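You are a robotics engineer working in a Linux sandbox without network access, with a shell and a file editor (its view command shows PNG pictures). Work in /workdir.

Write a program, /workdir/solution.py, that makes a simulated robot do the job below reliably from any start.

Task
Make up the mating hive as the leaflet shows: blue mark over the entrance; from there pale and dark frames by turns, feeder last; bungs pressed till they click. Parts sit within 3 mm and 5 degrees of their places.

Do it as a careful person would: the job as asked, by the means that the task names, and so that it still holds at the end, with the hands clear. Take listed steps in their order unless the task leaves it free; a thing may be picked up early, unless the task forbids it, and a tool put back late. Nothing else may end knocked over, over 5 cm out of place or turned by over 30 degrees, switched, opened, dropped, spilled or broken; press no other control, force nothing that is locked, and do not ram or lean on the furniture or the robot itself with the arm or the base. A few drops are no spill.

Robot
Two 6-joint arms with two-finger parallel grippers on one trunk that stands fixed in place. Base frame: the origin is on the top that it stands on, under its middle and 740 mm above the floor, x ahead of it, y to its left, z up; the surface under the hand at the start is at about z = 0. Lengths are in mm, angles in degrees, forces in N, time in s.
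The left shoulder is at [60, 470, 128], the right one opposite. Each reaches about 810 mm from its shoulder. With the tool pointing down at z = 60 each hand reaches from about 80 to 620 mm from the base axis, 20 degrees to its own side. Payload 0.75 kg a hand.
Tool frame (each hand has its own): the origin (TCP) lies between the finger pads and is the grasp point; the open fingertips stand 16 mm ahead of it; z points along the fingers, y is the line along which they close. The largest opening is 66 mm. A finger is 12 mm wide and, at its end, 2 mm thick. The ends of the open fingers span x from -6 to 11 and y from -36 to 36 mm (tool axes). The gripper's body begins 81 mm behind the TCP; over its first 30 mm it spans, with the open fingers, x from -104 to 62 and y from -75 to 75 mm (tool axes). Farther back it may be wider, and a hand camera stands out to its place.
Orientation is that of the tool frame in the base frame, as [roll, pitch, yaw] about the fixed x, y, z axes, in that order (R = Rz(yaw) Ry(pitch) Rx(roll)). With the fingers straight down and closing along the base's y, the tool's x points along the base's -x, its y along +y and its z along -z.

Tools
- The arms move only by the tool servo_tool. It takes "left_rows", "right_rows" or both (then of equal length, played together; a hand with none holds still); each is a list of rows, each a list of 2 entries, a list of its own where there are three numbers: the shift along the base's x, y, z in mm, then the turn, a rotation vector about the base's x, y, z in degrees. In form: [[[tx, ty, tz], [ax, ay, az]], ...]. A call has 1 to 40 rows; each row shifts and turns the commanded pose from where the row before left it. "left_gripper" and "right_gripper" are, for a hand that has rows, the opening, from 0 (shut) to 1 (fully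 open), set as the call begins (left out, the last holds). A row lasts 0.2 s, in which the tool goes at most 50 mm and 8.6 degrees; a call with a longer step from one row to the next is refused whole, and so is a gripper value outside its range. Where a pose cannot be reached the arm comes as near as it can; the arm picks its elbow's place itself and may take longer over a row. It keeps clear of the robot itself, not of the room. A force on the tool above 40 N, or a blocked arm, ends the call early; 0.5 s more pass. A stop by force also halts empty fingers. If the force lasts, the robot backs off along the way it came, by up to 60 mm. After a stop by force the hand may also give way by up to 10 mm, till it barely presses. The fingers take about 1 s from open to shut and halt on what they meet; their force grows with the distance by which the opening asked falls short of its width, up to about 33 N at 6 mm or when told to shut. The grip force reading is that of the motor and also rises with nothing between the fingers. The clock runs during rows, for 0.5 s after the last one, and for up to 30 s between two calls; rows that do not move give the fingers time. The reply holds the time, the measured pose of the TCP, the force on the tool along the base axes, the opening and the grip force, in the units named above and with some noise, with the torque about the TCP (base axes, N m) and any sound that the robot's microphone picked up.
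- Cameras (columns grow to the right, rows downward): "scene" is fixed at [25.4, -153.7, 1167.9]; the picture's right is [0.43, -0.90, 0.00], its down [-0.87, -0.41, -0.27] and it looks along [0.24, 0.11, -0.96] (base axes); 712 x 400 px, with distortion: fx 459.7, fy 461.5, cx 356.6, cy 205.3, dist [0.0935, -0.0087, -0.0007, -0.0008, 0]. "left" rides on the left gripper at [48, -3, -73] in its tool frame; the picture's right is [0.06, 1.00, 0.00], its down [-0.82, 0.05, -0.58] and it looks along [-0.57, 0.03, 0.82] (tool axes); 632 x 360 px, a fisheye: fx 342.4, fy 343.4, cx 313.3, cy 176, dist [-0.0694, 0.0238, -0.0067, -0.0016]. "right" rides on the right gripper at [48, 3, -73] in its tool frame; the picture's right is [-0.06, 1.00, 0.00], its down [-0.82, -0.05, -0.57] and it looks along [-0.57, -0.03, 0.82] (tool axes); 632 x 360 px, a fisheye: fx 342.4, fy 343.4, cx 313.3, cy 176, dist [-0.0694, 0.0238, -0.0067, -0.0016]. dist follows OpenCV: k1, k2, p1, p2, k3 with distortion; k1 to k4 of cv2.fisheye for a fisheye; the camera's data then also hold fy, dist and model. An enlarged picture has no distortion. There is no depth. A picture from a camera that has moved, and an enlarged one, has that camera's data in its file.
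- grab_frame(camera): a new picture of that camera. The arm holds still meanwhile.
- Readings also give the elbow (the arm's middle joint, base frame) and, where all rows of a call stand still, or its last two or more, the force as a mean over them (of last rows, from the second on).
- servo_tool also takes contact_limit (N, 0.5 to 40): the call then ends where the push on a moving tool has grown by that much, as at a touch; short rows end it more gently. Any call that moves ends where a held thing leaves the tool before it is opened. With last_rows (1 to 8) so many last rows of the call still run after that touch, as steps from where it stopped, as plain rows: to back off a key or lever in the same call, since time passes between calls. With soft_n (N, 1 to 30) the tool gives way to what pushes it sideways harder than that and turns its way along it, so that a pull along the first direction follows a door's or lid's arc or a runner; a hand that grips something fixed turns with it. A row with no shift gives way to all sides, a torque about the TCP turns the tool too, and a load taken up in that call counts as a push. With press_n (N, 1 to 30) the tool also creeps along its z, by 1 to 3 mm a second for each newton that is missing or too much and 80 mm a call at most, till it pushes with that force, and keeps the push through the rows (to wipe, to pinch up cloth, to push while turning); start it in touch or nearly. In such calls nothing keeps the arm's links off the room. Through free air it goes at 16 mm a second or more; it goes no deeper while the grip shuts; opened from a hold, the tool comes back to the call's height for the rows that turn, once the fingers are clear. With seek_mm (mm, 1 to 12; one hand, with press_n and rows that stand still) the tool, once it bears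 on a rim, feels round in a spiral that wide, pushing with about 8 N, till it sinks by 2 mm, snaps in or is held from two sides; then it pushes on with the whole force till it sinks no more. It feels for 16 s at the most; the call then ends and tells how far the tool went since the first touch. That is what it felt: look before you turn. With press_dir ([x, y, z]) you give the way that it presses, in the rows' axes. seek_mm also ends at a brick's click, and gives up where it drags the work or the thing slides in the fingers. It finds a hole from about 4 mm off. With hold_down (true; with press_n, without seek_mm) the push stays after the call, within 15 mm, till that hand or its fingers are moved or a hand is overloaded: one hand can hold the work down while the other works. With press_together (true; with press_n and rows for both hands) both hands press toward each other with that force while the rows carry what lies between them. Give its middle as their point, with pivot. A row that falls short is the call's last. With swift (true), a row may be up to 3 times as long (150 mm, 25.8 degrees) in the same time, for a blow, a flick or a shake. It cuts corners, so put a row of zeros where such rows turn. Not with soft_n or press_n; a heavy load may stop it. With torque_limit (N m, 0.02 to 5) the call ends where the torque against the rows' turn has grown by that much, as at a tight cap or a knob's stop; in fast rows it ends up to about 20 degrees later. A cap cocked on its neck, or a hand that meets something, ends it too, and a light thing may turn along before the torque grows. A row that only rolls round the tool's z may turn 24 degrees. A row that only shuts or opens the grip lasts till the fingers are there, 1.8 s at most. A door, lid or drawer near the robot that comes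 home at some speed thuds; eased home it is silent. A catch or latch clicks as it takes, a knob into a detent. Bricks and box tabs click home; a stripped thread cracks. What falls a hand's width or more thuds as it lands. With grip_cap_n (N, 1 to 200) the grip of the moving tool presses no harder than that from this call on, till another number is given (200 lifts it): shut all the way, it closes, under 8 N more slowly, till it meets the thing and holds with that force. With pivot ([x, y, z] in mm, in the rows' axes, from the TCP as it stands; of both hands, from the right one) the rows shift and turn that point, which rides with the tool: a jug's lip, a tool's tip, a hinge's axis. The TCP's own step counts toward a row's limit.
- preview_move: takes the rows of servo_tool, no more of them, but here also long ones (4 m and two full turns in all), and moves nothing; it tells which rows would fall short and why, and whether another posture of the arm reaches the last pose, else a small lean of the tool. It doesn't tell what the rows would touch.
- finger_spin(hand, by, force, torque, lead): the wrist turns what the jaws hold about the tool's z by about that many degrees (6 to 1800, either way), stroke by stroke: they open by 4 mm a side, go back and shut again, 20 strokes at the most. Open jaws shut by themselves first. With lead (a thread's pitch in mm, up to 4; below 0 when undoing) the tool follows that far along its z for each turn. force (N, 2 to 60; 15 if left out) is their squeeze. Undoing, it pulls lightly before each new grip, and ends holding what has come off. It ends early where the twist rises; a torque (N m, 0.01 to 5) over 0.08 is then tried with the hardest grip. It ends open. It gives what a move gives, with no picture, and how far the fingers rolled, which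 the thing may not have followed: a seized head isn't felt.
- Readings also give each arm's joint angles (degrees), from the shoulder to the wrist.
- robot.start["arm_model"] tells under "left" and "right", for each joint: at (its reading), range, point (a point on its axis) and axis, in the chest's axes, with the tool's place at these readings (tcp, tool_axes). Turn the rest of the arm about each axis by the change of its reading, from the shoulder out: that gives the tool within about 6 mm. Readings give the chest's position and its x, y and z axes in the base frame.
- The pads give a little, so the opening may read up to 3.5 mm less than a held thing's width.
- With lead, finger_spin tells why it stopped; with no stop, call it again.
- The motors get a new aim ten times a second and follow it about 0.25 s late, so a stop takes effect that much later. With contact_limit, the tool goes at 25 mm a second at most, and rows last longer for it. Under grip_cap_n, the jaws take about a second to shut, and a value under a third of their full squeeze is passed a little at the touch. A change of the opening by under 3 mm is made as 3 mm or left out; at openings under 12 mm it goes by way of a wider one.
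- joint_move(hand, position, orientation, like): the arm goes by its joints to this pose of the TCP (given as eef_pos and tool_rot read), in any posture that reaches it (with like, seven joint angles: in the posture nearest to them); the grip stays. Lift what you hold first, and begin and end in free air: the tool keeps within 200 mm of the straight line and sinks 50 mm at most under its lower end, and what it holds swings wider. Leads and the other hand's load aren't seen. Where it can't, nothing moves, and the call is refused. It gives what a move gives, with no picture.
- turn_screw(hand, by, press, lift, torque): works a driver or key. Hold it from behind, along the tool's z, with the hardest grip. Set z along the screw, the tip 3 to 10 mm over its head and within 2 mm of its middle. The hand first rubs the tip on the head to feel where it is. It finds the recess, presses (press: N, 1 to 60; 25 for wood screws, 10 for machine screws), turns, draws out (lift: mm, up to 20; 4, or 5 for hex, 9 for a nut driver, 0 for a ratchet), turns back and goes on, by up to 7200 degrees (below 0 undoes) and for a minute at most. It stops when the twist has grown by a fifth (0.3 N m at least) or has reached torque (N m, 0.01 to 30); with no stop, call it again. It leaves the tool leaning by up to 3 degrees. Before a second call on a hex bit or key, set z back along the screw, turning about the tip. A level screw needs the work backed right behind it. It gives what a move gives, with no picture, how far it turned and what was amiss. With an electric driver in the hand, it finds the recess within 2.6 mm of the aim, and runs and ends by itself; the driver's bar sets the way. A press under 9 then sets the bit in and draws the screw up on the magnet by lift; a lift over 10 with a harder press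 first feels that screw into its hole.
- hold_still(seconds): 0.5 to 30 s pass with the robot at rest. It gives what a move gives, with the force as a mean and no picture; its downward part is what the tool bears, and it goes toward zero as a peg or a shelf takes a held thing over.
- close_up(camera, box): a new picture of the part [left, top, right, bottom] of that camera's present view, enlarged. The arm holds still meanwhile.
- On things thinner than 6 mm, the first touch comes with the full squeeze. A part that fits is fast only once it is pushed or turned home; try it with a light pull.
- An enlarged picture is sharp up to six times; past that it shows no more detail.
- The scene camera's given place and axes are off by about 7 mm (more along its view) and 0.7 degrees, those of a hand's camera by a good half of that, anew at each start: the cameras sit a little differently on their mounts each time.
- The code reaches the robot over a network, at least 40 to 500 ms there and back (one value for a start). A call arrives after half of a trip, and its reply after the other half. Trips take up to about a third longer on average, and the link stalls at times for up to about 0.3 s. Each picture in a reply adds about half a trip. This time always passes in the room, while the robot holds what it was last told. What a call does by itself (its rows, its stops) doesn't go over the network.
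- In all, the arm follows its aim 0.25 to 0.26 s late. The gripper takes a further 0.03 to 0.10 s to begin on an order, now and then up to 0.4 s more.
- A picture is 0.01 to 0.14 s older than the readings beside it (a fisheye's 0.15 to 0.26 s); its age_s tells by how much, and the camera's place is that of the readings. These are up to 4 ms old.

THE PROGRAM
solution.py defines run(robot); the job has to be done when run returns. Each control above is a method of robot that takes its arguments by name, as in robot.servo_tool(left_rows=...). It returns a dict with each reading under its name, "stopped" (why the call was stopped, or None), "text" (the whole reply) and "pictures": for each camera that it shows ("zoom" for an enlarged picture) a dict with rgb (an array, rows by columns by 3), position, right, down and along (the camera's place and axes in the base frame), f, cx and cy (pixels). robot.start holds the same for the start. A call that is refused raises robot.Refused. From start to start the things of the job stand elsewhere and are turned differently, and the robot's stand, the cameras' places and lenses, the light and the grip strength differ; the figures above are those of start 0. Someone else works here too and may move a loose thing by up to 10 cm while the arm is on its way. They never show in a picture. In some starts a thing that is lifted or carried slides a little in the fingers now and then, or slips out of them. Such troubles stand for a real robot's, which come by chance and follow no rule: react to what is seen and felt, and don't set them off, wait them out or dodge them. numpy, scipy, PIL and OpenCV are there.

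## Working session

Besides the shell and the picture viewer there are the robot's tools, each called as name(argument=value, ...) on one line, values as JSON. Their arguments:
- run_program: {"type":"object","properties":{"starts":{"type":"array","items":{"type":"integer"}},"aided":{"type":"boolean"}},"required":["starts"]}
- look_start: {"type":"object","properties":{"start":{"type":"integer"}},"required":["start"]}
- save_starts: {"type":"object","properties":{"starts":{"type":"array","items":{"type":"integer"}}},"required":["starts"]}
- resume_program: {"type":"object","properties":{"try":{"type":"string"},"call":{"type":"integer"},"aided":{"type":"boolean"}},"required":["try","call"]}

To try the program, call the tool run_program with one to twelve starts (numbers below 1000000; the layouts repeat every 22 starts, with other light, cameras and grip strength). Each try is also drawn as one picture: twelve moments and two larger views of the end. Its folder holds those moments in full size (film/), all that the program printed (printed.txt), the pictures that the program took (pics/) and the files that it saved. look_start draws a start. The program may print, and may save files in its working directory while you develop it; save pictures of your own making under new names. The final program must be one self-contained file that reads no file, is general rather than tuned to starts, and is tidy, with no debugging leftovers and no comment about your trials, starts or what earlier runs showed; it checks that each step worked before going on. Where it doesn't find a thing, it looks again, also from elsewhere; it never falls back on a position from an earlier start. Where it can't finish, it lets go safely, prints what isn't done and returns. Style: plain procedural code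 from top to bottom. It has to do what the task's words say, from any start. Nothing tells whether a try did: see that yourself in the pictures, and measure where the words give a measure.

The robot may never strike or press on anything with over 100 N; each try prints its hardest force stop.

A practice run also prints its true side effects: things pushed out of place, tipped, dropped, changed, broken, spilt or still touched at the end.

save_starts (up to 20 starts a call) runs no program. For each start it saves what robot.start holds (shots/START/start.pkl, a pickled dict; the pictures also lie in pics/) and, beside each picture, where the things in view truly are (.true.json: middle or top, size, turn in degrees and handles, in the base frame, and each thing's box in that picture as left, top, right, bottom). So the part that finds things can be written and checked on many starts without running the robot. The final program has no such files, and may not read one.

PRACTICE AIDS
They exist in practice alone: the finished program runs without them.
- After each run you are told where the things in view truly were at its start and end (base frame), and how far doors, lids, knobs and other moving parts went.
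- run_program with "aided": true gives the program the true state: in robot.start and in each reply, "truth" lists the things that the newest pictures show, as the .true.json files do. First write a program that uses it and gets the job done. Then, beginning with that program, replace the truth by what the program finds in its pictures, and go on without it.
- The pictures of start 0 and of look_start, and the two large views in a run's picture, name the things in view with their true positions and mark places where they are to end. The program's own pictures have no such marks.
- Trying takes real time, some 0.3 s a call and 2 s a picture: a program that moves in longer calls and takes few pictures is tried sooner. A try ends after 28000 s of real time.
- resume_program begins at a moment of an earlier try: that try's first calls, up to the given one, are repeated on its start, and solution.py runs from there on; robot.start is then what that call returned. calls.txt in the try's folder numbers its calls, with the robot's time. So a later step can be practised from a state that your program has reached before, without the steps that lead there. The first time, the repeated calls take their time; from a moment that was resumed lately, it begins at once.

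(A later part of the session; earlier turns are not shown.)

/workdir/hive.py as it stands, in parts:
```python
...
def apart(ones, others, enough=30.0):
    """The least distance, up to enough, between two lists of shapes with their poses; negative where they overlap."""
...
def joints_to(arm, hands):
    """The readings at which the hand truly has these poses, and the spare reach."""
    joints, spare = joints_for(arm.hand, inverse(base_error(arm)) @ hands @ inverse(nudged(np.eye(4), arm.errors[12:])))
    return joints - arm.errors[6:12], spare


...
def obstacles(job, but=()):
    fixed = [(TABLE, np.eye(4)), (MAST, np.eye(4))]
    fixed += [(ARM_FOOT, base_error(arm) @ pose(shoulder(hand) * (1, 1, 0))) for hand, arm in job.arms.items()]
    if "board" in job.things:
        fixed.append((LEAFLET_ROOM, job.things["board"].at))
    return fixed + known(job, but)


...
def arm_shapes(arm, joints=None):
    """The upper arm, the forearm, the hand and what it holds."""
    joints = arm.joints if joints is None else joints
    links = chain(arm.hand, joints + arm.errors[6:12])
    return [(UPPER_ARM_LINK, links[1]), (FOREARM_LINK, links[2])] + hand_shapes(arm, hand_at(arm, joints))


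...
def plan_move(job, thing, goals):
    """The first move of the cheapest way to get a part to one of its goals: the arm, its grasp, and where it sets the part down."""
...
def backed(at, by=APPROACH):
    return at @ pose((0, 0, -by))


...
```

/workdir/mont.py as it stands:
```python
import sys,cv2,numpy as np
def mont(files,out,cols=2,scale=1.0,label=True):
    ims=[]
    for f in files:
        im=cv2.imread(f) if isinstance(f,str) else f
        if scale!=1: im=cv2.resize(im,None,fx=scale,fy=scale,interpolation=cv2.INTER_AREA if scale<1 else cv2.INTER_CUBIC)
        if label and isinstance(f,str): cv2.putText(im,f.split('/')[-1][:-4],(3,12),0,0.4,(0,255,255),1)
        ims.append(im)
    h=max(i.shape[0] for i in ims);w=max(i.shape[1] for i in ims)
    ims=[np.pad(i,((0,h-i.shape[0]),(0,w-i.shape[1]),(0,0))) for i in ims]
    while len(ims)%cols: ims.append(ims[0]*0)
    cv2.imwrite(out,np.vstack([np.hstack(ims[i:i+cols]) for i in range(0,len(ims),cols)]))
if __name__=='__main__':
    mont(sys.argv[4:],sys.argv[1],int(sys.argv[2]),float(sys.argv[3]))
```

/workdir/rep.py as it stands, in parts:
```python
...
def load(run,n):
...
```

View /workdir/runs/027_start25/film.png

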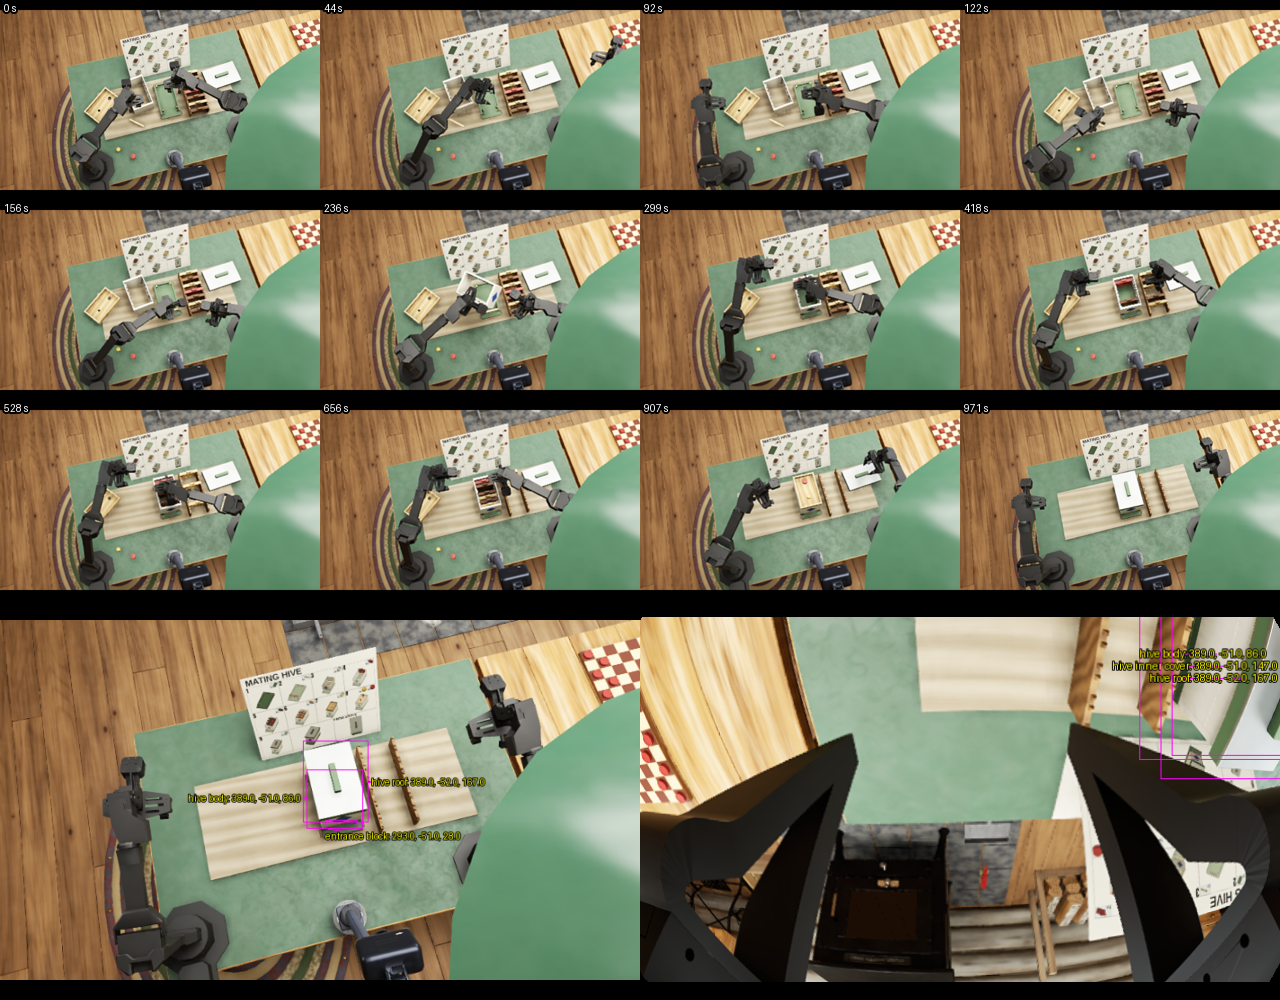

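run_program(starts=[26,27])

```text
start 26: the program ran to its end; ended at 1090 s after 594 calls; force stops 0; side effects: none; picture: runs/028_start26/film.png
truly, at the start (base frame, mm): entrance block middle [250.0, 125.0, 16.0], turned -90.0 degrees; hive body middle [405.0, 125.0, 59.0], turned -90.0 degrees; pale wax frame middle [417.0, -225.0, 56.0], turned -90.0 degrees; dark comb frame middle [249.0, -225.0, 56.0], turned -90.0 degrees; pale wax frame middle [291.0, -225.0, 56.0], turned -90.0 degrees; dark comb frame middle [333.0, -225.0, 56.0], turned -90.0 degrees; pale wax frame middle [501.0, -225.0, 56.0], turned -90.0 degrees; dark comb frame middle [459.0, -225.0, 56.0], turned -90.0 degrees; frame feeder middle [375.0, -225.0, 56.0], turned -90.0 degrees; hive inner cover middle [408.0, 336.0, 27.0], turned -56.0 degrees; hive roof middle [362.0, -434.0, 32.0], turned 108.0 degrees; feed bung middle [228.0, 382.0, 20.0], turned 142.0 degrees; queen cell bung middle [200.0, 281.0, 11.0], turned -95.0 degrees; hive floor middle [374.0, -50.0, 28.0], turned -90.0 degrees; hive work board middle [375.0, -50.0, 40.0], turned -90.0 degrees; hive leaflet middle [667.0, -17.0, 133.0], turned -87.0 degrees
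truly, at the end (base frame, mm): entrance block middle [293.0, -50.0, 28.0], turned 90.0 degrees; hive body middle [390.0, -51.0, 86.0], turned -90.0 degrees; hive inner cover middle [390.0, -51.0, 147.0], turned -90.0 degrees; hive roof middle [389.0, -50.0, 167.0], turned -90.0 degrees; feed bung middle [452.0, -51.0, 147.0], turned -130.0 degrees
calls 594 secs 1123 yellow bung x4; red bung x5

start 27: the program ran to its end; ended at 1288 s after 782 calls; force stops 0; side effects: none; picture: runs/028_start27/film.png
truly, at the start (base frame, mm): entrance block middle [235.0, 180.0, 16.0], turned 118.0 degrees; hive body middle [405.0, 125.0, 59.0], turned -90.0 degrees; pale wax frame middle [417.0, -225.0, 56.0], turned -90.0 degrees; dark comb frame middle [249.0, -225.0, 56.0], turned -90.0 degrees; pale wax frame middle [291.0, -225.0, 56.0], turned -90.0 degrees; dark comb frame middle [333.0, -225.0, 56.0], turned -90.0 degrees; pale wax frame middle [501.0, -225.0, 56.0], turned -90.0 degrees; dark comb frame middle [459.0, -225.0, 56.0], turned -90.0 degrees; frame feeder middle [375.0, -225.0, 56.0], turned -90.0 degrees; hive inner cover middle [446.0, 335.0, 27.0], turned 159.0 degrees; hive roof middle [503.0, -419.0, 32.0], turned -66.0 degrees; feed bung middle [187.0, 329.0, 16.0], turned 91.0 degrees; queen cell bung middle [245.0, 425.0, 11.0], turned -152.0 degrees; hive floor middle [374.0, -50.0, 28.0], turned -90.0 degrees; hive work board middle [375.0, -50.0, 40.0], turned -90.0 degrees; hive leaflet middle [675.0, -14.0, 133.0], turned -88.0 degrees
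truly, at the end (base frame, mm): entrance block middle [293.0, -48.0, 28.0], turned 90.0 degrees; hive body middle [391.0, -49.0, 86.0], turned -90.0 degrees; frame feeder middle [469.0, -49.0, 91.0], turned -90.0 degrees; hive inner cover middle [391.0, -48.0, 147.0], turned -90.0 degrees; hive roof middle [503.0, -419.0, 32.0], turned -66.0 degrees; feed bung middle [96.0, 229.0, 16.0], turned -151.0 degrees; queen cell bung middle [351.0, -49.0, 149.0], turned 24.0 degrees
Not done: red bung, roof (the right arm has no clear way).
calls 782 secs 1255 yellow bung x4; red bung: the right arm has no clear way; red bung: the right arm has no clear way; red bung: the right arm has no clear way; red bung: the right arm has no clear way
```

```bash
cd /workdir && grep -E "DONE|MISHAP|STOP" runs/028_start26/log.txt | cut -c1-120 | head -10; sed -n '/CHECKPOINT yellow/,$p' runs/028_start26/log.txt | cut -c1-330
```

```text
[ 174 c79] DONE entrance block 1 [ 0.  -0.1 -0.1] [ 0. -0.  0.]
[ 226 c107] DONE body 1 [ 0.5 -0.1 -0.2] [-0.1 -0.   0. ]
[ 275 c135] DONE feeder 1 [-0.5 -0.5 -0.2] [ 0.  -0.1 -0.1]
[ 336 c171] DONE dark frame 1 1 [-0.1  0.6 -0.2] [-0.   0.1 -0.1]
[ 407 c210] DONE dark frame 2 1 [0.3 0.1 0. ] [0.  0.  0.2]
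[ 458 c251] DONE dark frame 3 1 [ 0.3  0.5 -0.1] [-0.  -0.1  0.1]
[ 514 c287] DONE pale frame 1 1 [-0.5 -0.2 -0.1] [ 0.  -0.1 -0. ]
[ 565 c317] DONE pale frame 2 1 [-0.4  0.   0. ] [ 0.  -0.  -0.1]
[ 618 c353] DONE pale frame 3 1 [ 0.1  0.  -0.1] [-0.  -0.2  0. ]
[ 668 c378] DONE inner cover 1 [-0.   0.1  0.1] [ 0.2 -0.1  0.2]
[ 668 c378] CHECKPOINT yellow bung call 378
[ 669 c379] PLAN86 yellow bung left  w 24 tip [ 0.  2. 12.] roll -0 lean 30>30@-30 camtop goal [366.  -53.2 136. ]
[ 675 c383]   look87 l:103/0.82 d1.1/0.1
[ 676 c383]   locate88 l yellow bung 130 True plain 1.10 39/0.88 mid[220.2 280.5  10.6] up[0.11 0.03 0.99] yaw-0 d[-0.3  0.8  5.2] 
[ 676 c384] PLAN89 yellow bung left  w 24 tip [-0. -2. 12.] roll 1 lean 23>30@-30 camtop goal [366.  -53.2 136. ]
[ 682 c387]   look90 l:79/0.84 d0.6/0.1
[ 683 c387]   locate91 l yellow bung 130 True plain 1.13 40/0.93 mid[219.1 279.5  11.9] up[0. 0. 1.] yaw0 d[-1.1 -1.   1.3] 
[ 684 c388] PLAN92 yellow bung left  w 24 tip [-0. -2. 12.] roll -0 lean 30>30@-30 camtop goal [366.  -53.2 136. ]
[ 685 c390]   look93 l:38/0.89 d0.0/0.0
[ 686 c390]   locate94 l yellow bung 130 True plain 1.05 45/0.84 mid[218.8 279.4  12. ] up[-0. -0.  1.] yaw-82 d[-0.3 -0.1  0.1] 
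[ 690 c394]    width 22.0 of 24
[ 714 c401]   look95 l:255/0.75 d0.9/0.1 r:474/0.66 d0.3/0.1 | yellow bung 83/0.56 at[365.4 -53.7 147.3] d[-0.3 -0.9 -2. ][1.1 0.3 0.1]
[ 736 c409]    unsettled [ 0.6 -0.5 -1.1] 0.1
[ 748 c413]    lower 0.6,-0.5,11.9 0.1,-0.1,11 0,0.5,5.7 0,-0.5,3.5 0.1,-0.7,3.1 [-0.5 -0.4 -0.1] F [0.9, -2.5, 11.9] w 22.0
[ 756 c416]     push [ 1 -2 14][-0.  0. -0.] [ 1 -4 16][ 0.   0.  -0.5] [ 0  2 15][ 0.   0.  -1.3]
[ 764 c421]   look96 l:390/0.72 d0.9/0.1 r:529/0.69 d0.4/0.0 | yellow bung 104/0.60 at[366.2 -53.  138.7] d[-0.1  1.   0.9][-0.5  0.2 -0. ]
[ 764 c421] PLAN97 yellow bung right  w 24 tip [-0. -1. 12.] roll -1 lean 9>10@59 camunder goal [366.  -53.2 136. ]
[ 771 c424]   look98 r:343/0.66 d0.2/0.1
[ 772 c424]   locate99 r yellow bung 130 True plain 0.80 58/0.64 mid[366.5 -52.4 148.1] up[-0.  0.  1.] yaw150 d[ 0.4  0.4 -1.4] 
[ 775 c426]   look100 r:401/0.67 d0.4/0.1 l:933/0.66 d1.4/0.2 | yellow bung 117/0.64 at[365.6 -53.4 138.7] d[-0.9 -1.   1.4][-1.1  1.2 -0. ]
[ 796 c436]    SOUND snap
[ 798 c437]     push [-2 -4  6][ 0.1  0.4 -0.2] [-4 -4 10][-0.8  0.3 -0.5] [-4 -5 14][-1.6  0.2 -1.1] [-4 -3 18][-2.5  0.6 -1.5] [ 1 -1 25][-2.4  0.5 -1.5] [ 1 -1 26][-2. -0. -2.] [-1 -2 26][-0.3 -1.1 -2.6] [ 1 -3 30][ 0.2 -1.2 -2.8]
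[ 805 c441]   look101 r:315/0.69 d0.2/0.0 l:981/0.67 d0.2/0.0 | yellow bung 117/0.70 at[365.6 -53.5 135.8] d[-0.  -0.1 -2.9][ 1.7 -0.6 -0. ]
[ 805 c441] DONE yellow bung 4 [-0.4 -0.3 -0.2] [0.4 0.8 0.2]
[ 805 c441] CHECKPOINT red bung call 441
[ 806 c442] PLAN102 red bung left  w 32 tip [ 3.  2. 13.] roll 0 lean 45>45@-60 camtop goal [468.  -53.9 136.3]
[ 811 c445]   look103 l:49/0.48 d0.0/0.0
[ 812 c445]   locate104 l red bung 130 True plain 0.97 57/0.73 mid[247.6 379.2  19.9] up[0. 0. 1.] yaw0 d[-1.7 -1.4  3.9] 
[ 817 c450]    width 30.0 of 32
[ 837 c456]   look105 l:302/0.73 d0.3/0.1 r:382/0.63 d0.4/0.1 | red bung 97/0.52 at[467.5 -54.7 148.4] d[-0.7  0.2 -0.3][1.1 0.3 0.2]
[ 862 c464]    unsettled [-0.5 -0.3  0.5] 0.5
[ 874 c468]    lower -0.5,-0.3,13.5 -1,-0.8,9.6 0.2,-0.9,5.5 1.1,-1.7,4.6 1.4,-1.7,4.5 [-0.9 -0.2  0.1] F [-0.5, 2.8, 5.8] w 30.0
[ 881 c471]     push [-2  3  8][-0.3  0.4 -0.2] [-2  3 13][-0.2  0.6 -0.5] [-1  3 19][-0.9  1.2 -2. ]
[ 892 c476]   look106 l:377/0.74 d0.1/0.1 r:432/0.67 d0.5/0.1 | red bung 116/0.53 at[467.7 -54.6 141.1] d[-0.5  0.1  2.2][10.  -3.3 -0.1]
[ 892 c476] PLAN107 red bung right  w 32 tip [ 1. -1. 12.] roll 2 lean 29>20@59 camunder goal [468.  -53.9 136.3]
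[ 900 c479]   look108 r:264/0.75 d0.4/0.1
[ 900 c479]   locate109 r red bung 130 True plain 0.83 58/0.76 mid[467.7 -56.6 151.7] up[0.04 0.2  0.98] yaw-0 d[ 0.5 -0.3 -0.1] 
[ 904 c481]   look110 r:321/0.73 d0.1/0.0 l:631/0.72 d0.9/0.2 | red bung 132/0.62 at[467.8 -54.3 141.8] d[-0.4  0.1  0.7][ 1.6 -0.5 -0. ]
[ 928 c493]     push [-2 -1  6][ 0.8 -0.4 -0.9] [-3 -4 10][ 0.7 -0.5 -1. ] [ 4  2 20][ 0.7 -0.5 -1.1] [-1 -2 17][ 0.5 -0.4 -1.1] [ 1  1 24][ 0.3 -0.4 -1.3] [ 1  0 24][-0.3 -0.1 -1.6] [ 7  8 29][-0.7  0.3 -1.9] [ 5  5 34][-1.3  0.9 -2.4]
[ 935 c497]   look111 r:289/0.76 d0.2/0.0 l:593/0.73 d0.5/0.1 | red bung 107/0.68 at[467.7 -53.9 139.1] d[-0.   0.4 -2.8][-3.9 -1.  -0.4]
[ 935 c497] PLAN112 red bung right  w 32 tip [ 1. -1. 12.] roll 4 lean 30>20@30 camtop goal [468.  -53.9 136.3]
[ 940 c499]   look113 r:319/0.70 d0.6/0.1
[ 941 c499]   locate114 r red bung 130 True plain 1.03 38/0.85 mid[467.2 -56.5 150.4] up[ 0.05 -0.15  0.99] yaw121 d[ 0.3 -0.9  0.7] 
[ 944 c501]   look115 r:352/0.71 d0.1/0.0 l:591/0.73 d0.2/0.0 | red bung 93/0.79 at[468.1 -53.8 139.3] d[-0.3  1.5 -0.4][2.6 0.3 0.3]
[ 966 c513]     push [1 0 6][-0.  -0.4 -0.1] [-1 -1 12][-0.  -0.5 -0.3] [-2 -2 13][ 0.1 -0.5 -0.4] [-3 -2 17][ 0.  -0.7 -0.4] [ 4  2 25][ 0.  -0.8 -0.4] [ 5  4 30][ 0.  -0.9 -0.5] [ 1  1 31][ 0.1 -1.  -0.6] [ 4  5 37][ 0.1 -1.  -0.7]
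[ 973 c517]   look116 r:164/0.80 d0.4/0.1 l:587/0.73 d0.5/0.1 | red bung 89/0.75 at[468.2 -53.7 138.8] d[ 0.1  0.  -0.5][-0.3  0.8  0.1]
[ 973 c517] PLAN117 red bung right  w 32 tip [ 1. -2. 12.] roll -0 lean 40>30@-0 camtop goal [468.  -53.9 136.3]
[ 975 c519]   look118 r:320/0.70 d0.6/0.2
[ 976 c519]   locate119 r red bung 130 True plain 1.00 42/0.78 mid[466.5 -56.4 151.4] up[0.11 0.22 0.97] yaw-1 d[-0.7 -1.   2. ] 
[ 979 c521]   look120 r:362/0.72 d0.3/0.1 l:581/0.72 d0.1/0.0 | red bung 101/0.70 at[468.1 -53.6 138.8] d[ 0.4  0.5 -2.1][-3.   1.  -0.1]
[1002 c533]     push [ 1 -1  8][ 0.3  0.1 -0.3] [ 1  1 14][ 0.3  0.1 -0.4] [ 2  1 18][ 0.4  0.1 -0.5] [-1 -3 19][ 0.4  0.1 -0.4] [-3 -2 22][ 0.4 -0.  -0.4] [-1 -1 27][ 0.4 -0.1 -0.5] [ 3  2 31][ 0.4 -0.1 -0.5] [ 3  4 35][ 0.5 -0.1 -0.8]
[1010 c537]   look121 r:233/0.80 d0.5/0.1 l:580/0.72 d0.3/0.0 | red bung 88/0.73 at[468.2 -53.6 138.2] d[ 0.1 -0.  -0.7][-1.4  1.   0. ]
[1010 c537] PLAN122 red bung right  w 32 tip [ 2. -1. 12.] roll -4 lean 38>30@59 camunder goal [468.  -53.9 136.3]
[1017 c540]   look123 r:198/0.78 d0.7/0.0
[1017 c540]   locate124 r red bung 130 True plain 0.85 51/0.78 mid[467.4 -54.9 148.1] up[ 0.05 -0.11  0.99] yaw120 d[-0.   0.3 -0.7] 
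[1020 c542]   look125 r:256/0.76 d0.1/0.0 l:579/0.72 d0.1/0.0 | red bung 116/0.70 at[468.1 -54.  138.2] d[-0.  -0.2  0.8][0.8 0.1 0.1]
[1044 c554]    SOUND snap
[1047 c555]     push [2 0 9][ 0.1  0.2 -0.3] [-3 -2 11][ 0.1  0.2 -0.4] [ 6  3 20][ 0.5  0.3 -0.6] [ 5  3 24][ 0.4  0.5 -0.8] [ 3  3 23][ 0.3  0.6 -0.9] [ 4  3 26][ 0.1  0.7 -1. ] [ 7  7 30][ 0.1  0.5 -1.1] [ 7  7 32][ 0.2  0.5 -1.4] [ 8  8 34][ 0.3  0.5 -1.9]
[1055 c559]   look126 r:303/0.76 d0.4/0.1 l:570/0.72 d0.7/0.0 | red bung 103/0.74 at[468.1 -53.9 136.3] d[ 0.   0.1 -1.8][-4.8  2.6 -0. ]
[1055 c559] DONE red bung 5 [ 0.1 -0.  -0. ] [ 1.5 -1.1  0.4]
[1055 c559] CHECKPOINT roof call 559
[1055 c559] PLAN127 roof right  w 19 tip [-3. -0. 29.] roll -0 lean 20>20@-1 camtop goal [406.1 -53.6 144.2]
[1061 c563]   look128 r:61/0.74 d0.7/0.1
[1062 c563]   locate129 r roof 130 True plain 1.00 91/0.78 mid[ 373.  -438.4   32.9] up[ 0.   -0.01  1.  ] yaw17 d[-1.1  0.3  1.6] 
[1067 c568]    width 19.4 of 19
[1088 c575]   look130 r:128/0.64 d0.2/0.0 l:542/0.69 d0.6/0.1 | roof 279/0.59 at[403.4 -53.8 165.1] d[0.1 0.7 0.1][-0.3 -0.2  0.2]
[1107 c587]    lower -0.2,0.1,23.8 1,-0.6,23.1 0.2,0.2,18.6 -0.4,0.7,12.6 0.9,-0.1,7.3 0.8,0.4,1.5 -0.4,-0,0.5 [-0.1  0.1  0. ] F [-3.0, -5.6, -0.5] w 19.4
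[1114 c592]   look131 r:230/0.69 d0.1/0.0 l:584/0.67 d0.2/0.0 | roof 361/0.61 at[405.5 -54.  144.9] d[-0.2 -0.4  0.3][-0.6 -0.1  0.3]
[1115 c592]   look132 r:213/0.70 d0.0/0.0 l:584/0.66 d0.1/0.0 | roof 345/0.60 at[405.6 -54.1 144.6] d[-0.5 -0.5  0.4][-0.5  0.   0.2]
[1115 c592] DONE roof 1 [-0.5 -0.5  0.4] [-0.5  0.   0.2]
```

```bash
cd /workdir && grep -E "DONE|MISHAP|STOP" runs/028_start27/log.txt | cut -c1-120 | head -10; sed -n '/CHECKPOINT yellow/,$p' runs/028_start27/log.txt | cut -c1-330
```

```text
[ 243 c154] DONE entrance block 1 [-1.   0.6  0.1] [-0.  -0.  -0.1]
[ 289 c184] DONE body 1 [ 0.   0.  -0.3] [ 0.1  0.  -0. ]
[ 356 c231] DONE feeder 1 [ 1.   0.  -0.1] [ 0.1 -0.1 -0.1]
[ 410 c263] DONE dark frame 1 1 [ 0.4  0.7 -0.2] [ 0.   0.2 -0.2]
[ 475 c302] DONE dark frame 2 1 [ 0.2  0.7 -0.2] [ 0.1  0.1 -0.1]
[ 543 c348] DONE dark frame 3 1 [ 0.1  1.  -0.1] [ 0.1 -0.1 -0. ]
[ 596 c385] DONE pale frame 1 1 [-0.7 -0.5 -0.3] [ 0.  -0.   0.2]
[ 653 c418] DONE pale frame 2 1 [-0.4 -0.  -0.2] [ 0.  -0.1 -0.2]
[ 708 c452] DONE pale frame 3 1 [-0.4 -0.5 -0.1] [ 0.1  0.  -0.5]
[ 768 c483] DONE inner cover 1 [ 0.5 -0.2  0.4] [ 0.1 -0.  -0.2]
[ 768 c483] CHECKPOINT yellow bung call 483
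[ 769 c484] PLAN131 yellow bung left  w 24 tip [-2.  1. 12.] roll 0 lean 30>30@-29 camtop goal [346.7 -56.8 136.2]
[ 776 c488]   look132 l:65/0.70 d2.1/0.1
[ 777 c488]   locate133 l yellow bung 130 True plain 1.08 46/0.86 mid[235.6 417.6  10.9] up[ 0. -0.  1.] yaw-0 d[-1.1  0.2 -0.1] 
[ 781 c492]    width 22.2 of 24
[ 807 c499]   look134 l:225/0.76 d0.7/0.1 r:468/0.68 d0.2/0.0 | yellow bung 90/0.63 at[345.4 -56.8 143.5] d[-0.5 -0.6 -0.4][0.8 0.9 0.1]
[ 821 c504]    lower 0.4,0.4,12.3 -0.2,0.5,7.9 -0,-2,6.8 0.5,-1.9,5 0.4,-1.9,5 [-0.9 -0.4 -0.4] F [0.2, -1.2, 9.4] w 22.2
[ 827 c507]     push [ 1 -5 14][-0.2  0.4 -0.1] [  4 -11  19][-0.2  0.5 -0.1] [ 2 -7 23][-0.3  0.5 -0.2]
[ 834 c512]   look135 l:363/0.75 d0.5/0.0 r:521/0.73 d0.2/0.0 | yellow bung 106/0.63 at[346.4 -56.9 139.8] d[-0.4  1.5 -1.3][-0.3 -1.9  0. ]
[ 834 c512] PLAN136 yellow bung right  w 24 tip [ 0. -1. 12.] roll -3 lean 11>10@60 camunder goal [346.7 -56.8 136.2]
[ 841 c515]   look137 r:335/0.72 d0.5/0.0
[ 842 c515]   locate138 r yellow bung 130 True plain 0.80 58/0.63 mid[346.6 -55.  148.9] up[-0.  0.  1.] yaw150 d[ 0.6  1.7 -1.7] 
[ 845 c517]   look139 r:393/0.71 d0.1/0.0 l:779/0.73 d0.3/0.0 | yellow bung 117/0.64 at[346.4 -56.9 139.8] d[-0.2 -1.9  1.7][-0.4 -2.   0. ]
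[ 866 c528]     push [ 2  3 12][-1.6  0.2 -0.5] [-1 -3 12][-2.3  0.4 -1.1] [ 0  1 18][-2.4  0.6 -1.3] [-2 -6 16][-2.3  0.2 -1.4] [ 0 -2 24][-2.3  0.2 -1.5] [ 0 -4 24][-2.4  0.1 -1.6] [ 2 -2 31][-2.4  0.  -1.7] [ 2 -3 34][-2.4 -0.1 -1.6]
[ 874 c532]   look140 r:338/0.74 d0.2/0.0 l:778/0.74 d0.1/0.0 | yellow bung 116/0.61 at[346.3 -56.6 138.3] d[-0.1  0.3 -1.5][-0.7 -6.4  0. ]
[ 874 c532] PLAN141 yellow bung right  w 24 tip [-1. -1. 12.] roll 1 lean 28>20@1 camtop goal [346.7 -56.8 136.2]
[ 879 c534]   look142 r:261/0.74 d1.1/0.0
[ 879 c534]   locate143 r yellow bung 130 True plain 0.70 45/0.50 mid[343.4 -55.4 147.7] up[0. 0. 1.] yaw0 d[-1.3  1.  -1.2] 
[ 879 c534] PLAN144 yellow bung right  w 24 tip [-1. -1. 12.] roll -0 lean 20>20@1 camtop goal [346.7 -56.8 136.2]
[ 882 c536]   look145 r:252/0.73 d0.2/0.0
[ 882 c536]   locate146 r yellow bung 130 True plain 0.84 34/0.66 mid[343.9 -55.8 148.8] up[0. 0. 1.] yaw150 d[ 0.5 -0.4  1. ] 
[ 896 c545]   look147 r:200/0.44 d0.4/0.0 l:681/0.42 d0.3/0.0 | yellow bung 87/0.46 at[350.2 -57.2 150.8] d[ 2.1 -0.4 -0.1][-0.2 -8.8  0. ]
[ 922 c554]    lower -0.1,0,13.1 -0.9,0.3,9.1 -0.6,0.5,4.4 -1.1,0.1,2.2 -1.1,-0,2.3 [0.5 0.1 0. ] F [0.3, -0.2, 7.0] w 22.3
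[ 928 c557]     push [-4 -8  7][ 0.1 -0.  -0. ] [ 2  0 16][ 0.3 -0.1 -0.4] [ 4  2 17][ 0.5 -0.2 -1.3]
[ 937 c562]   look148 r:263/0.72 d0.4/0.0 l:737/0.70 d0.2/0.0 | yellow bung 103/0.62 at[346.4 -56.7 137.5] d[0.7 0.1 0.3][-0.3 -1.  -0. ]
[ 937 c562] DONE yellow bung 4 [-0.3  0.2  1.2] [ 0.8 -0.  -0.9]
[ 937 c562] CHECKPOINT red bung call 562
[ 937 c562] PLAN149 red bung right  w 32 tip [ 3.  0. 13.] roll 3 lean 26>45@60 camtop goal [448.7 -56.2 136.4]
[ 949 c566]   look150 r:314/0.68 d1.3/0.2
[ 949 c566]   locate151 r red bung 130 False plain 0.02 57/0.07 mid[ 367.6 -231.1   96.4] up[-0.93  0.17  0.33] yaw24 d[ 0.1 -0.7 -1. ] 
[ 961 c578]   look152 s:1419/0.65
[ 963 c578]   locate153 s red bung inf False plain 0.22 70/0.40 mid[179.6 322.4  12.6] up[-0.97 -0.23 -0.  ] yaw94 d[-188.   552.8  -84.8] 
[ 968 c581]   look154 r:743/0.66 d0.3/0.0
[ 968 c581]   locate155 r red bung inf False plain 0.03 111/0.06 mid[ 366.1 -228.7   97.4] up[-0.97 -0.14 -0.2 ] yaw-146 d[-1.4  1.7  0.1] 
[ 971 c583]   look156 r:748/0.69 d0.9/0.1
[ 972 c583]   locate157 r red bung inf False plain 0.04 58/0.15 mid[ 359.9 -227.6  100. ] up[-0.74 -0.18  0.65] yaw-13 d[-7.6  2.8  2.6] 
[ 978 c586]   look158 r:491/0.64 d0.8/0.1
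[ 978 c586]   locate159 r red bung inf False plain 0.02 69/0.06 mid[ 368.3 -225.6   96.7] up[-0.94 -0.04  0.35] yaw-7 d[ 0.8  4.8 -0.7] 
[ 983 c589]   look160 l:434/0.78 d0.5/0.1
[ 984 c589]   locate161 l red bung inf False plain 0.01 59/0.21 mid[475.5 577.4  10.8] up[ 0.13 -0.06  0.99] yaw0 d[107.9 807.7 -86.6] 
[ 986 c591]   look162 l:727/0.74 d0.1/0.0
[ 987 c591]   locate163 l red bung inf False plain 0.02 69/0.22 mid[451.8 565.5  12.9] up[-0.81  0.08  0.58] yaw68 d[ 84.2 795.9 -84.4] 
[ 989 c593]   look164 l:868/0.71 d0.3/0.1
[ 989 c593]   locate165 l red bung inf False plain 0.05 62/0.20 mid[ 372.1 -229.2   97.6] up[-1.  -0.1  0. ] yaw-89 d[4.5 1.2 0.3] 
[ 991 c595]   look166 l:930/0.67 d0.1/0.1
[ 992 c595]   locate167 l red bung inf False plain 0.06 84/0.29 mid[ 367.8 -231.8   98.2] up[-0.97 -0.05  0.25] yaw-10 d[ 0.2 -1.4  0.9] 
[ 996 c598]   look168 r:490/0.67 d0.6/0.0
[ 996 c598]   locate169 r red bung inf False plain 0.00 8/0.09 mid[ 368.1 -230.4   97.4] up[-0.96 -0.05  0.28] yaw-10 d[0.6 0.  0.1] 
[ 998 c600]   look170 r:826/0.68 d0.5/0.0
[ 999 c600]   locate171 r red bung inf False plain 0.18 115/0.41 mid[177.3 319.5  17. ] up[-0.25  0.09 -0.96] yaw-111 d[-190.2  549.9  -80.4] 
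[1002 c602]   look172 r:1162/0.65 d0.2/0.0
[1002 c602]   locate173 r red bung inf False plain 0.00 71/0.09 mid[ 357.1 -225.4   96.2] up[-0.8  -0.01  0.6 ] yaw-2 d[-10.4   5.   -1.2] 
[1004 c604]   look174 r:1080/0.64 d0.4/0.0
[1005 c604]   locate175 r red bung inf False plain 0.07 119/0.27 mid[175.3 321.3  14. ] up[-0.95  0.32  0.  ] yaw177 d[-192.2  551.7  -83.4] 
[1012 c614]   look176 s:1412/0.66
[1013 c614]   locate177 s red bung inf False plain 0.20 70/0.40 mid[179.6 322.4  12.6] up[-0.97 -0.23 -0.  ] yaw94 d[-188.   552.8  -84.7] 
[1021 c625]   look178 s:1419/0.65
[1023 c625]   locate179 s red bung inf False plain 0.21 73/0.38 mid[178.9 321.   16.3] up[-1.  -0.1  0. ] yaw95 d[-188.7  551.3  -81.1] 
[1027 c627]   look180 r:765/0.66 d0.7/0.1
[1027 c627]   locate181 r red bung inf False plain 0.05 90/0.10 mid[ 373.2 -231.6   97.9] up[-0.9  -0.    0.43] yaw-1 d[ 5.7 -1.2  0.5] 
[1031 c629]   look182 r:749/0.68 d0.8/0.1
[1031 c629]   locate183 r red bung inf False plain 0.05 59/0.17 mid[ 363.2 -226.9   99.8] up[-0.75 -0.09  0.66] yaw-8 d[-4.3  3.5  2.4] 
[1038 c632]   look184 r:494/0.63 d0.5/0.1
[1038 c632]   locate185 r red bung inf False plain 0.01 89/0.03 mid[ 368.6 -232.7   98. ] up[-0.97 -0.03  0.24] yaw-6 d[ 1.  -2.3  0.6] 
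[1043 c635]   look186 l:430/0.77 d0.3/0.1
[1044 c635]   locate187 l red bung inf False plain 0.01 75/0.30 mid[520.9 565.9   7.9] up[-0.36 -0.27  0.89] yaw-3 d[153.4 796.3 -89.5] 
[1046 c637]   look188 l:726/0.73 d0.0/0.0
[1047 c637]   locate189 l red bung inf False plain 0.01 69/0.21 mid[456.6 564.3   9.5] up[-0.02 -0.37  0.93] yaw-0 d[ 89.1 794.7 -87.9] 
[1049 c639]   look190 l:890/0.73 d0.2/0.0
[1050 c639]   locate191 l red bung inf False plain 0.07 69/0.19 mid[ 373.9 -228.3   97.5] up[-1.  -0.1  0. ] yaw-89 d[6.4 2.1 0.1] 
[1052 c641]   look192 l:940/0.66 d0.3/0.0
[1052 c641]   locate193 l red bung inf False plain 0.09 81/0.30 mid[ 366.8 -232.1   98. ] up[-0.96 -0.07  0.29] yaw-14 d[-0.8 -1.7  0.7] 
[1057 c644]   look194 r:479/0.66 d0.4/0.0
[1057 c644]   locate195 r red bung inf False plain 0.00 0/0.00 mid[ 367.5 -230.4   97.4] up[-0.95 -0.05  0.32] yaw-9 d[0. 0. 0.] 
[1059 c646]   look196 r:847/0.67 d0.2/0.0
[1060 c646]   locate197 r red bung inf False plain 0.17 102/0.39 mid[178.5 333.6  19.3] up[-1.   0.1  0. ] yaw171 d[-189.  564.  -78.] 
[1063 c648]   look198 r:1156/0.65 d0.5/0.1
[1063 c648]   locate199 r red bung inf False plain 0.04 89/0.09 mid[ 367.7 -224.6   98.1] up[-0.93 -0.14  0.34] yaw-22 d[0.2 5.8 0.7] 
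[1065 c650]   look200 r:1083/0.64 d0.1/0.0
[1066 c650]   locate201 r red bung inf False plain 0.15 112/0.38 mid[177.5 333.    9.4] up[ 0.01  0.05 -1.  ] yaw168 d[-190.   563.3  -88. ] 
[1073 c660]   look202 s:1401/0.65
[1074 c660]   locate203 s red bung inf False plain 0.20 70/0.39 mid[179.6 322.5  12.4] up[-0.95 -0.32 -0.  ] yaw94 d[-187.9  552.9  -84.9] 
[1083 c671]   look204 s:1419/0.65
[1084 c671]   locate205 s red bung inf True plain 0.21 73/0.39 mid[178.9 321.   16.2] up[-1.  -0.1  0. ] yaw95 d[-188.7  551.4  -81.1] 
[1089 c673] PLAN206 red bung left  w 32 tip [ 4.  0. 15.] roll -6 lean 11>10@120 camtop REST [ 83.2 229.8  15.3]
[1096 c676]   look207 l:54/0.75 d0.0/0.0
[1096 c676]   locate208 l red bung 130 True plain 0.65 86/0.49 mid[178.1 319.6  16.6] up[-1.  -0.1 -0. ] yaw92 d[-0.8 -1.4  0.4] 
[1102 c682]    width 29.5 of 32
[1114 c687]   look209 l:109/0.48 d0.1/0.1 r:0/0.00 d0.0/0.0 | red bung 82/0.41 at[ 83.6 229.8  29.9] d[-0.   0.2 -0.6][2.2 1.4 0.3]
[1122 c694]    lower 0.2,-0.4,14 -0.1,0,9.1 0.1,0.7,3.5 -0.8,-0.6,0.6 -0.8,-0.5,0.1 [-0.   0.2  0.5] F [0.4, 0.7, 6.4] w 29.5
[1127 c699]   look210 l:165/0.63 d0.3/0.1 r:0/0.00 d0.0/0.0 | red bung 89/0.55 at[ 82.  228.6  16.2] d[-0.3 -0.6  0.8][1.8 1.1 0.2]
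[1127 c699] PLAN211 red bung right  w 32 tip [ 3. -0. 13.] roll 0 lean 47>45@60 camtop goal [448.7 -56.2 136.4]
[1134 c700] MISHAP the right arm has no clear way @ ['advance', 'approach', 'travel', 'route']
[1138 c703] PLAN212 red bung right  w 32 tip [ 3. -0. 13.] roll 0 lean 47>45@60 camtop goal [448.7 -56.2 136.4]
[1143 c703] MISHAP the right arm has no clear way @ ['advance', 'approach', 'travel', 'route']
[1156 c716]   look213 s:1419/0.65
[1157 c716]   locate214 s red bung inf True plain 0.42 72/0.49 mid[ 88.8 219.5  15.4] up[-1.   0.1 -0. ] yaw33 d[ 1.3  0.3 -0.4] 
[1157 c716] PLAN215 red bung right  w 32 tip [ 3.  0. 13.] roll -6 lean 45>45@60 camtop goal [448.7 -56.2 136.4]
[1165 c717] MISHAP the right arm has no clear way @ ['advance', 'approach', 'travel', 'route']
[1176 c730]   look216 s:1419/0.65
[1178 c730]   locate217 s red bung inf False plain 0.27 72/0.49 mid[ 88.8 219.7  14.9] up[-1.   0.1 -0. ] yaw33 d[-0.   0.1 -0.4] 
[1183 c732]   look218 l:104/0.89 d0.2/0.0
[1183 c732]   locate219 l red bung inf False plain 0.30 94/0.57 mid[ 87.8 218.7  14.5] up[-1.   0.1 -0. ] yaw32 d[-1.  -0.9 -0.8] 
[1186 c734]   look220 l:725/0.72 d0.7/0.1
[1187 c734]   locate221 l red bung inf False plain 0.29 110/0.66 mid[ 88.9 218.1  14.2] up[-1.   0.1 -0. ] yaw31 d[ 0.1 -1.4 -1.1] 
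[1191 c736]   look222 l:84/0.88 d0.5/0.0
[1192 c736]   locate223 l red bung inf False plain 0.17 59/0.42 mid[ 87.9 212.3  12.2] up[-0.72  0.38  0.58] yaw121 d[-1.  -7.3 -3.2] 
[1199 c740]   look224 l:418/0.77 d0.4/0.0
[1200 c740]   locate225 l red bung inf False plain 0.01 74/0.31 mid[518.9 566.3  10.4] up[-0.25 -0.43  0.87] yaw-4 d[430.1 346.7  -5. ] 
[1202 c742]   look226 l:708/0.74 d0.1/0.0
[1203 c742]   locate227 l red bung inf False plain 0.02 48/0.16 mid[459.5 571.   10.6] up[ 0.24 -0.02  0.97] yaw2 d[370.6 351.5  -4.8] 
[1205 c744]   look228 l:874/0.72 d0.2/0.0
[1205 c744]   locate229 l red bung inf False plain 0.00 54/0.23 mid[425.2 -23.  157.2] up[-1.   -0.01 -0.06] yaw-11 d[ 336.3 -242.5  141.8] 
[1208 c746]   look230 l:939/0.67 d0.2/0.1
[1208 c746]   locate231 l red bung inf False plain 0.00 0/0.00 mid[ 88.8 219.5  15.4] up[-1.   0.1 -0. ] yaw33 d[0. 0. 0.] 
[1213 c749]   look232 r:479/0.68 d0.2/0.0
[1213 c749]   locate233 r red bung inf False plain 0.00 0/0.00 mid[ 88.8 219.5  15.4] up[-1.   0.1 -0. ] yaw33 d[0. 0. 0.] 
[1215 c751]   look234 r:839/0.68 d0.1/0.0
[1216 c751]   locate235 r red bung inf False plain 0.15 27/0.61 mid[ 86.1 218.8  15.4] up[-1.   0.1  0. ] yaw31 d[-2.7 -0.8  0.1] 
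[1218 c753]   look236 r:1165/0.64 d0.3/0.0
[1219 c753]   locate237 r red bung inf False plain 0.20 111/0.45 mid[ 89.6 219.1  13.6] up[-1.  -0.1  0. ] yaw32 d[ 0.8 -0.5 -1.7] 
[1222 c755]   look238 r:1089/0.64 d0.4/0.0
[1223 c755]   locate239 r red bung inf False plain 0.23 49/0.69 mid[ 88.7 225.6  10.1] up[0.81 0.08 0.58] yaw82 d[-0.1  6.1 -5.2] 
[1230 c765]   look240 s:1397/0.65
[1231 c765]   locate241 s red bung inf False plain 0.27 72/0.49 mid[ 89.  219.7  14.9] up[-1.   0.1 -0. ] yaw33 d[ 0.2  0.2 -0.4] 
[1240 c776]   look242 s:1419/0.65
[1241 c776]   locate243 s red bung inf True plain 0.64 72/0.49 mid[ 88.9 219.7  14.9] up[-1.   0.1 -0. ] yaw33 d[ 0.   0.1 -0.4] 
[1241 c776] PLAN244 red bung right  w 32 tip [ 3.  0. 13.] roll -6 lean 45>45@60 camtop goal [448.7 -56.2 136.4]
[1248 c777] MISHAP the right arm has no clear way @ ['advance', 'approach', 'travel', 'route']
```

```bash
cd /workdir
grep -n "red bung" runs/028_start27/log.txt | head -5 | cut -c1-200; python3 mont.py v/a.png 2 1.3 runs/028_start27/ov208_0.jpg runs/028_start27/ov219_0.jpg runs/028_start27/ov210_0.jpg runs/028_start27/ov221_0.jpg
cat > t44.py <<'EOF'
from rep import *
np.set_printoptions(suppress=True,precision=1)
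job,views,thing,st=load('028_start27',212)
m=plan_move(job,thing,st['goals']); arm=m.arm
q=joints_to(arm,backed(thing.at@m.grasp))[0]; print(q,{h:a.joints for h,a in job.arms.items()})
sh=arm_shapes(arm,q)
for i,s in enumerate(sh): print(i,[round(apart([s],[o],60)) for o in obstacles(job)[:5]],round(apart([s],arm_shapes(job.arms['left']),80)))
EOF
timeout 100 python3 t44.py
```

```text
9:[  30 c15]   locate8 s red bung inf False plain 0.26 90/0.54 mid[ 367.8 -230.5   97.5] up[-0.94 -0.09  0.32] yaw-17 
21:[ 100 c50]   locate20 s red bung inf False plain 0.26 90/0.55 mid[ 367.5 -230.5   97.4] up[-0.95 -0.04  0.32] yaw-7 
23:[ 103 c52]   locate22 l red bung inf False plain 0.01 71/0.22 mid[434.8 622.1  14.8] up[-0.99 -0.01  0.11] yaw134 
25:[ 106 c54]   locate24 l red bung inf False plain 0.01 72/0.23 mid[457.2 564.4   9.5] up[-0.02 -0.4   0.92] yaw-0 
27:[ 109 c56]   locate26 l red bung inf False plain 0.09 73/0.32 mid[ 373.7 -220.8   97.2] up[-0.12 -0.19  0.97] yaw-1 
[ 74.4  47.   60.5  47.1  47.5 -70.4] {'left': array([ 41.3,  21.1,  57.4,  11.7,  84.8, -37.8]), 'right': array([-35.1, -15.1,  84.9,  -0. , 100.1,   0.1])}
0 [60, 60, 60, -26, 60] 80
1 [60, -44, 60, 60, 60] 80
2 [46, 33, 60, 60, 60] 80
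3 [55, 23, 60, 60, 60] 80
```

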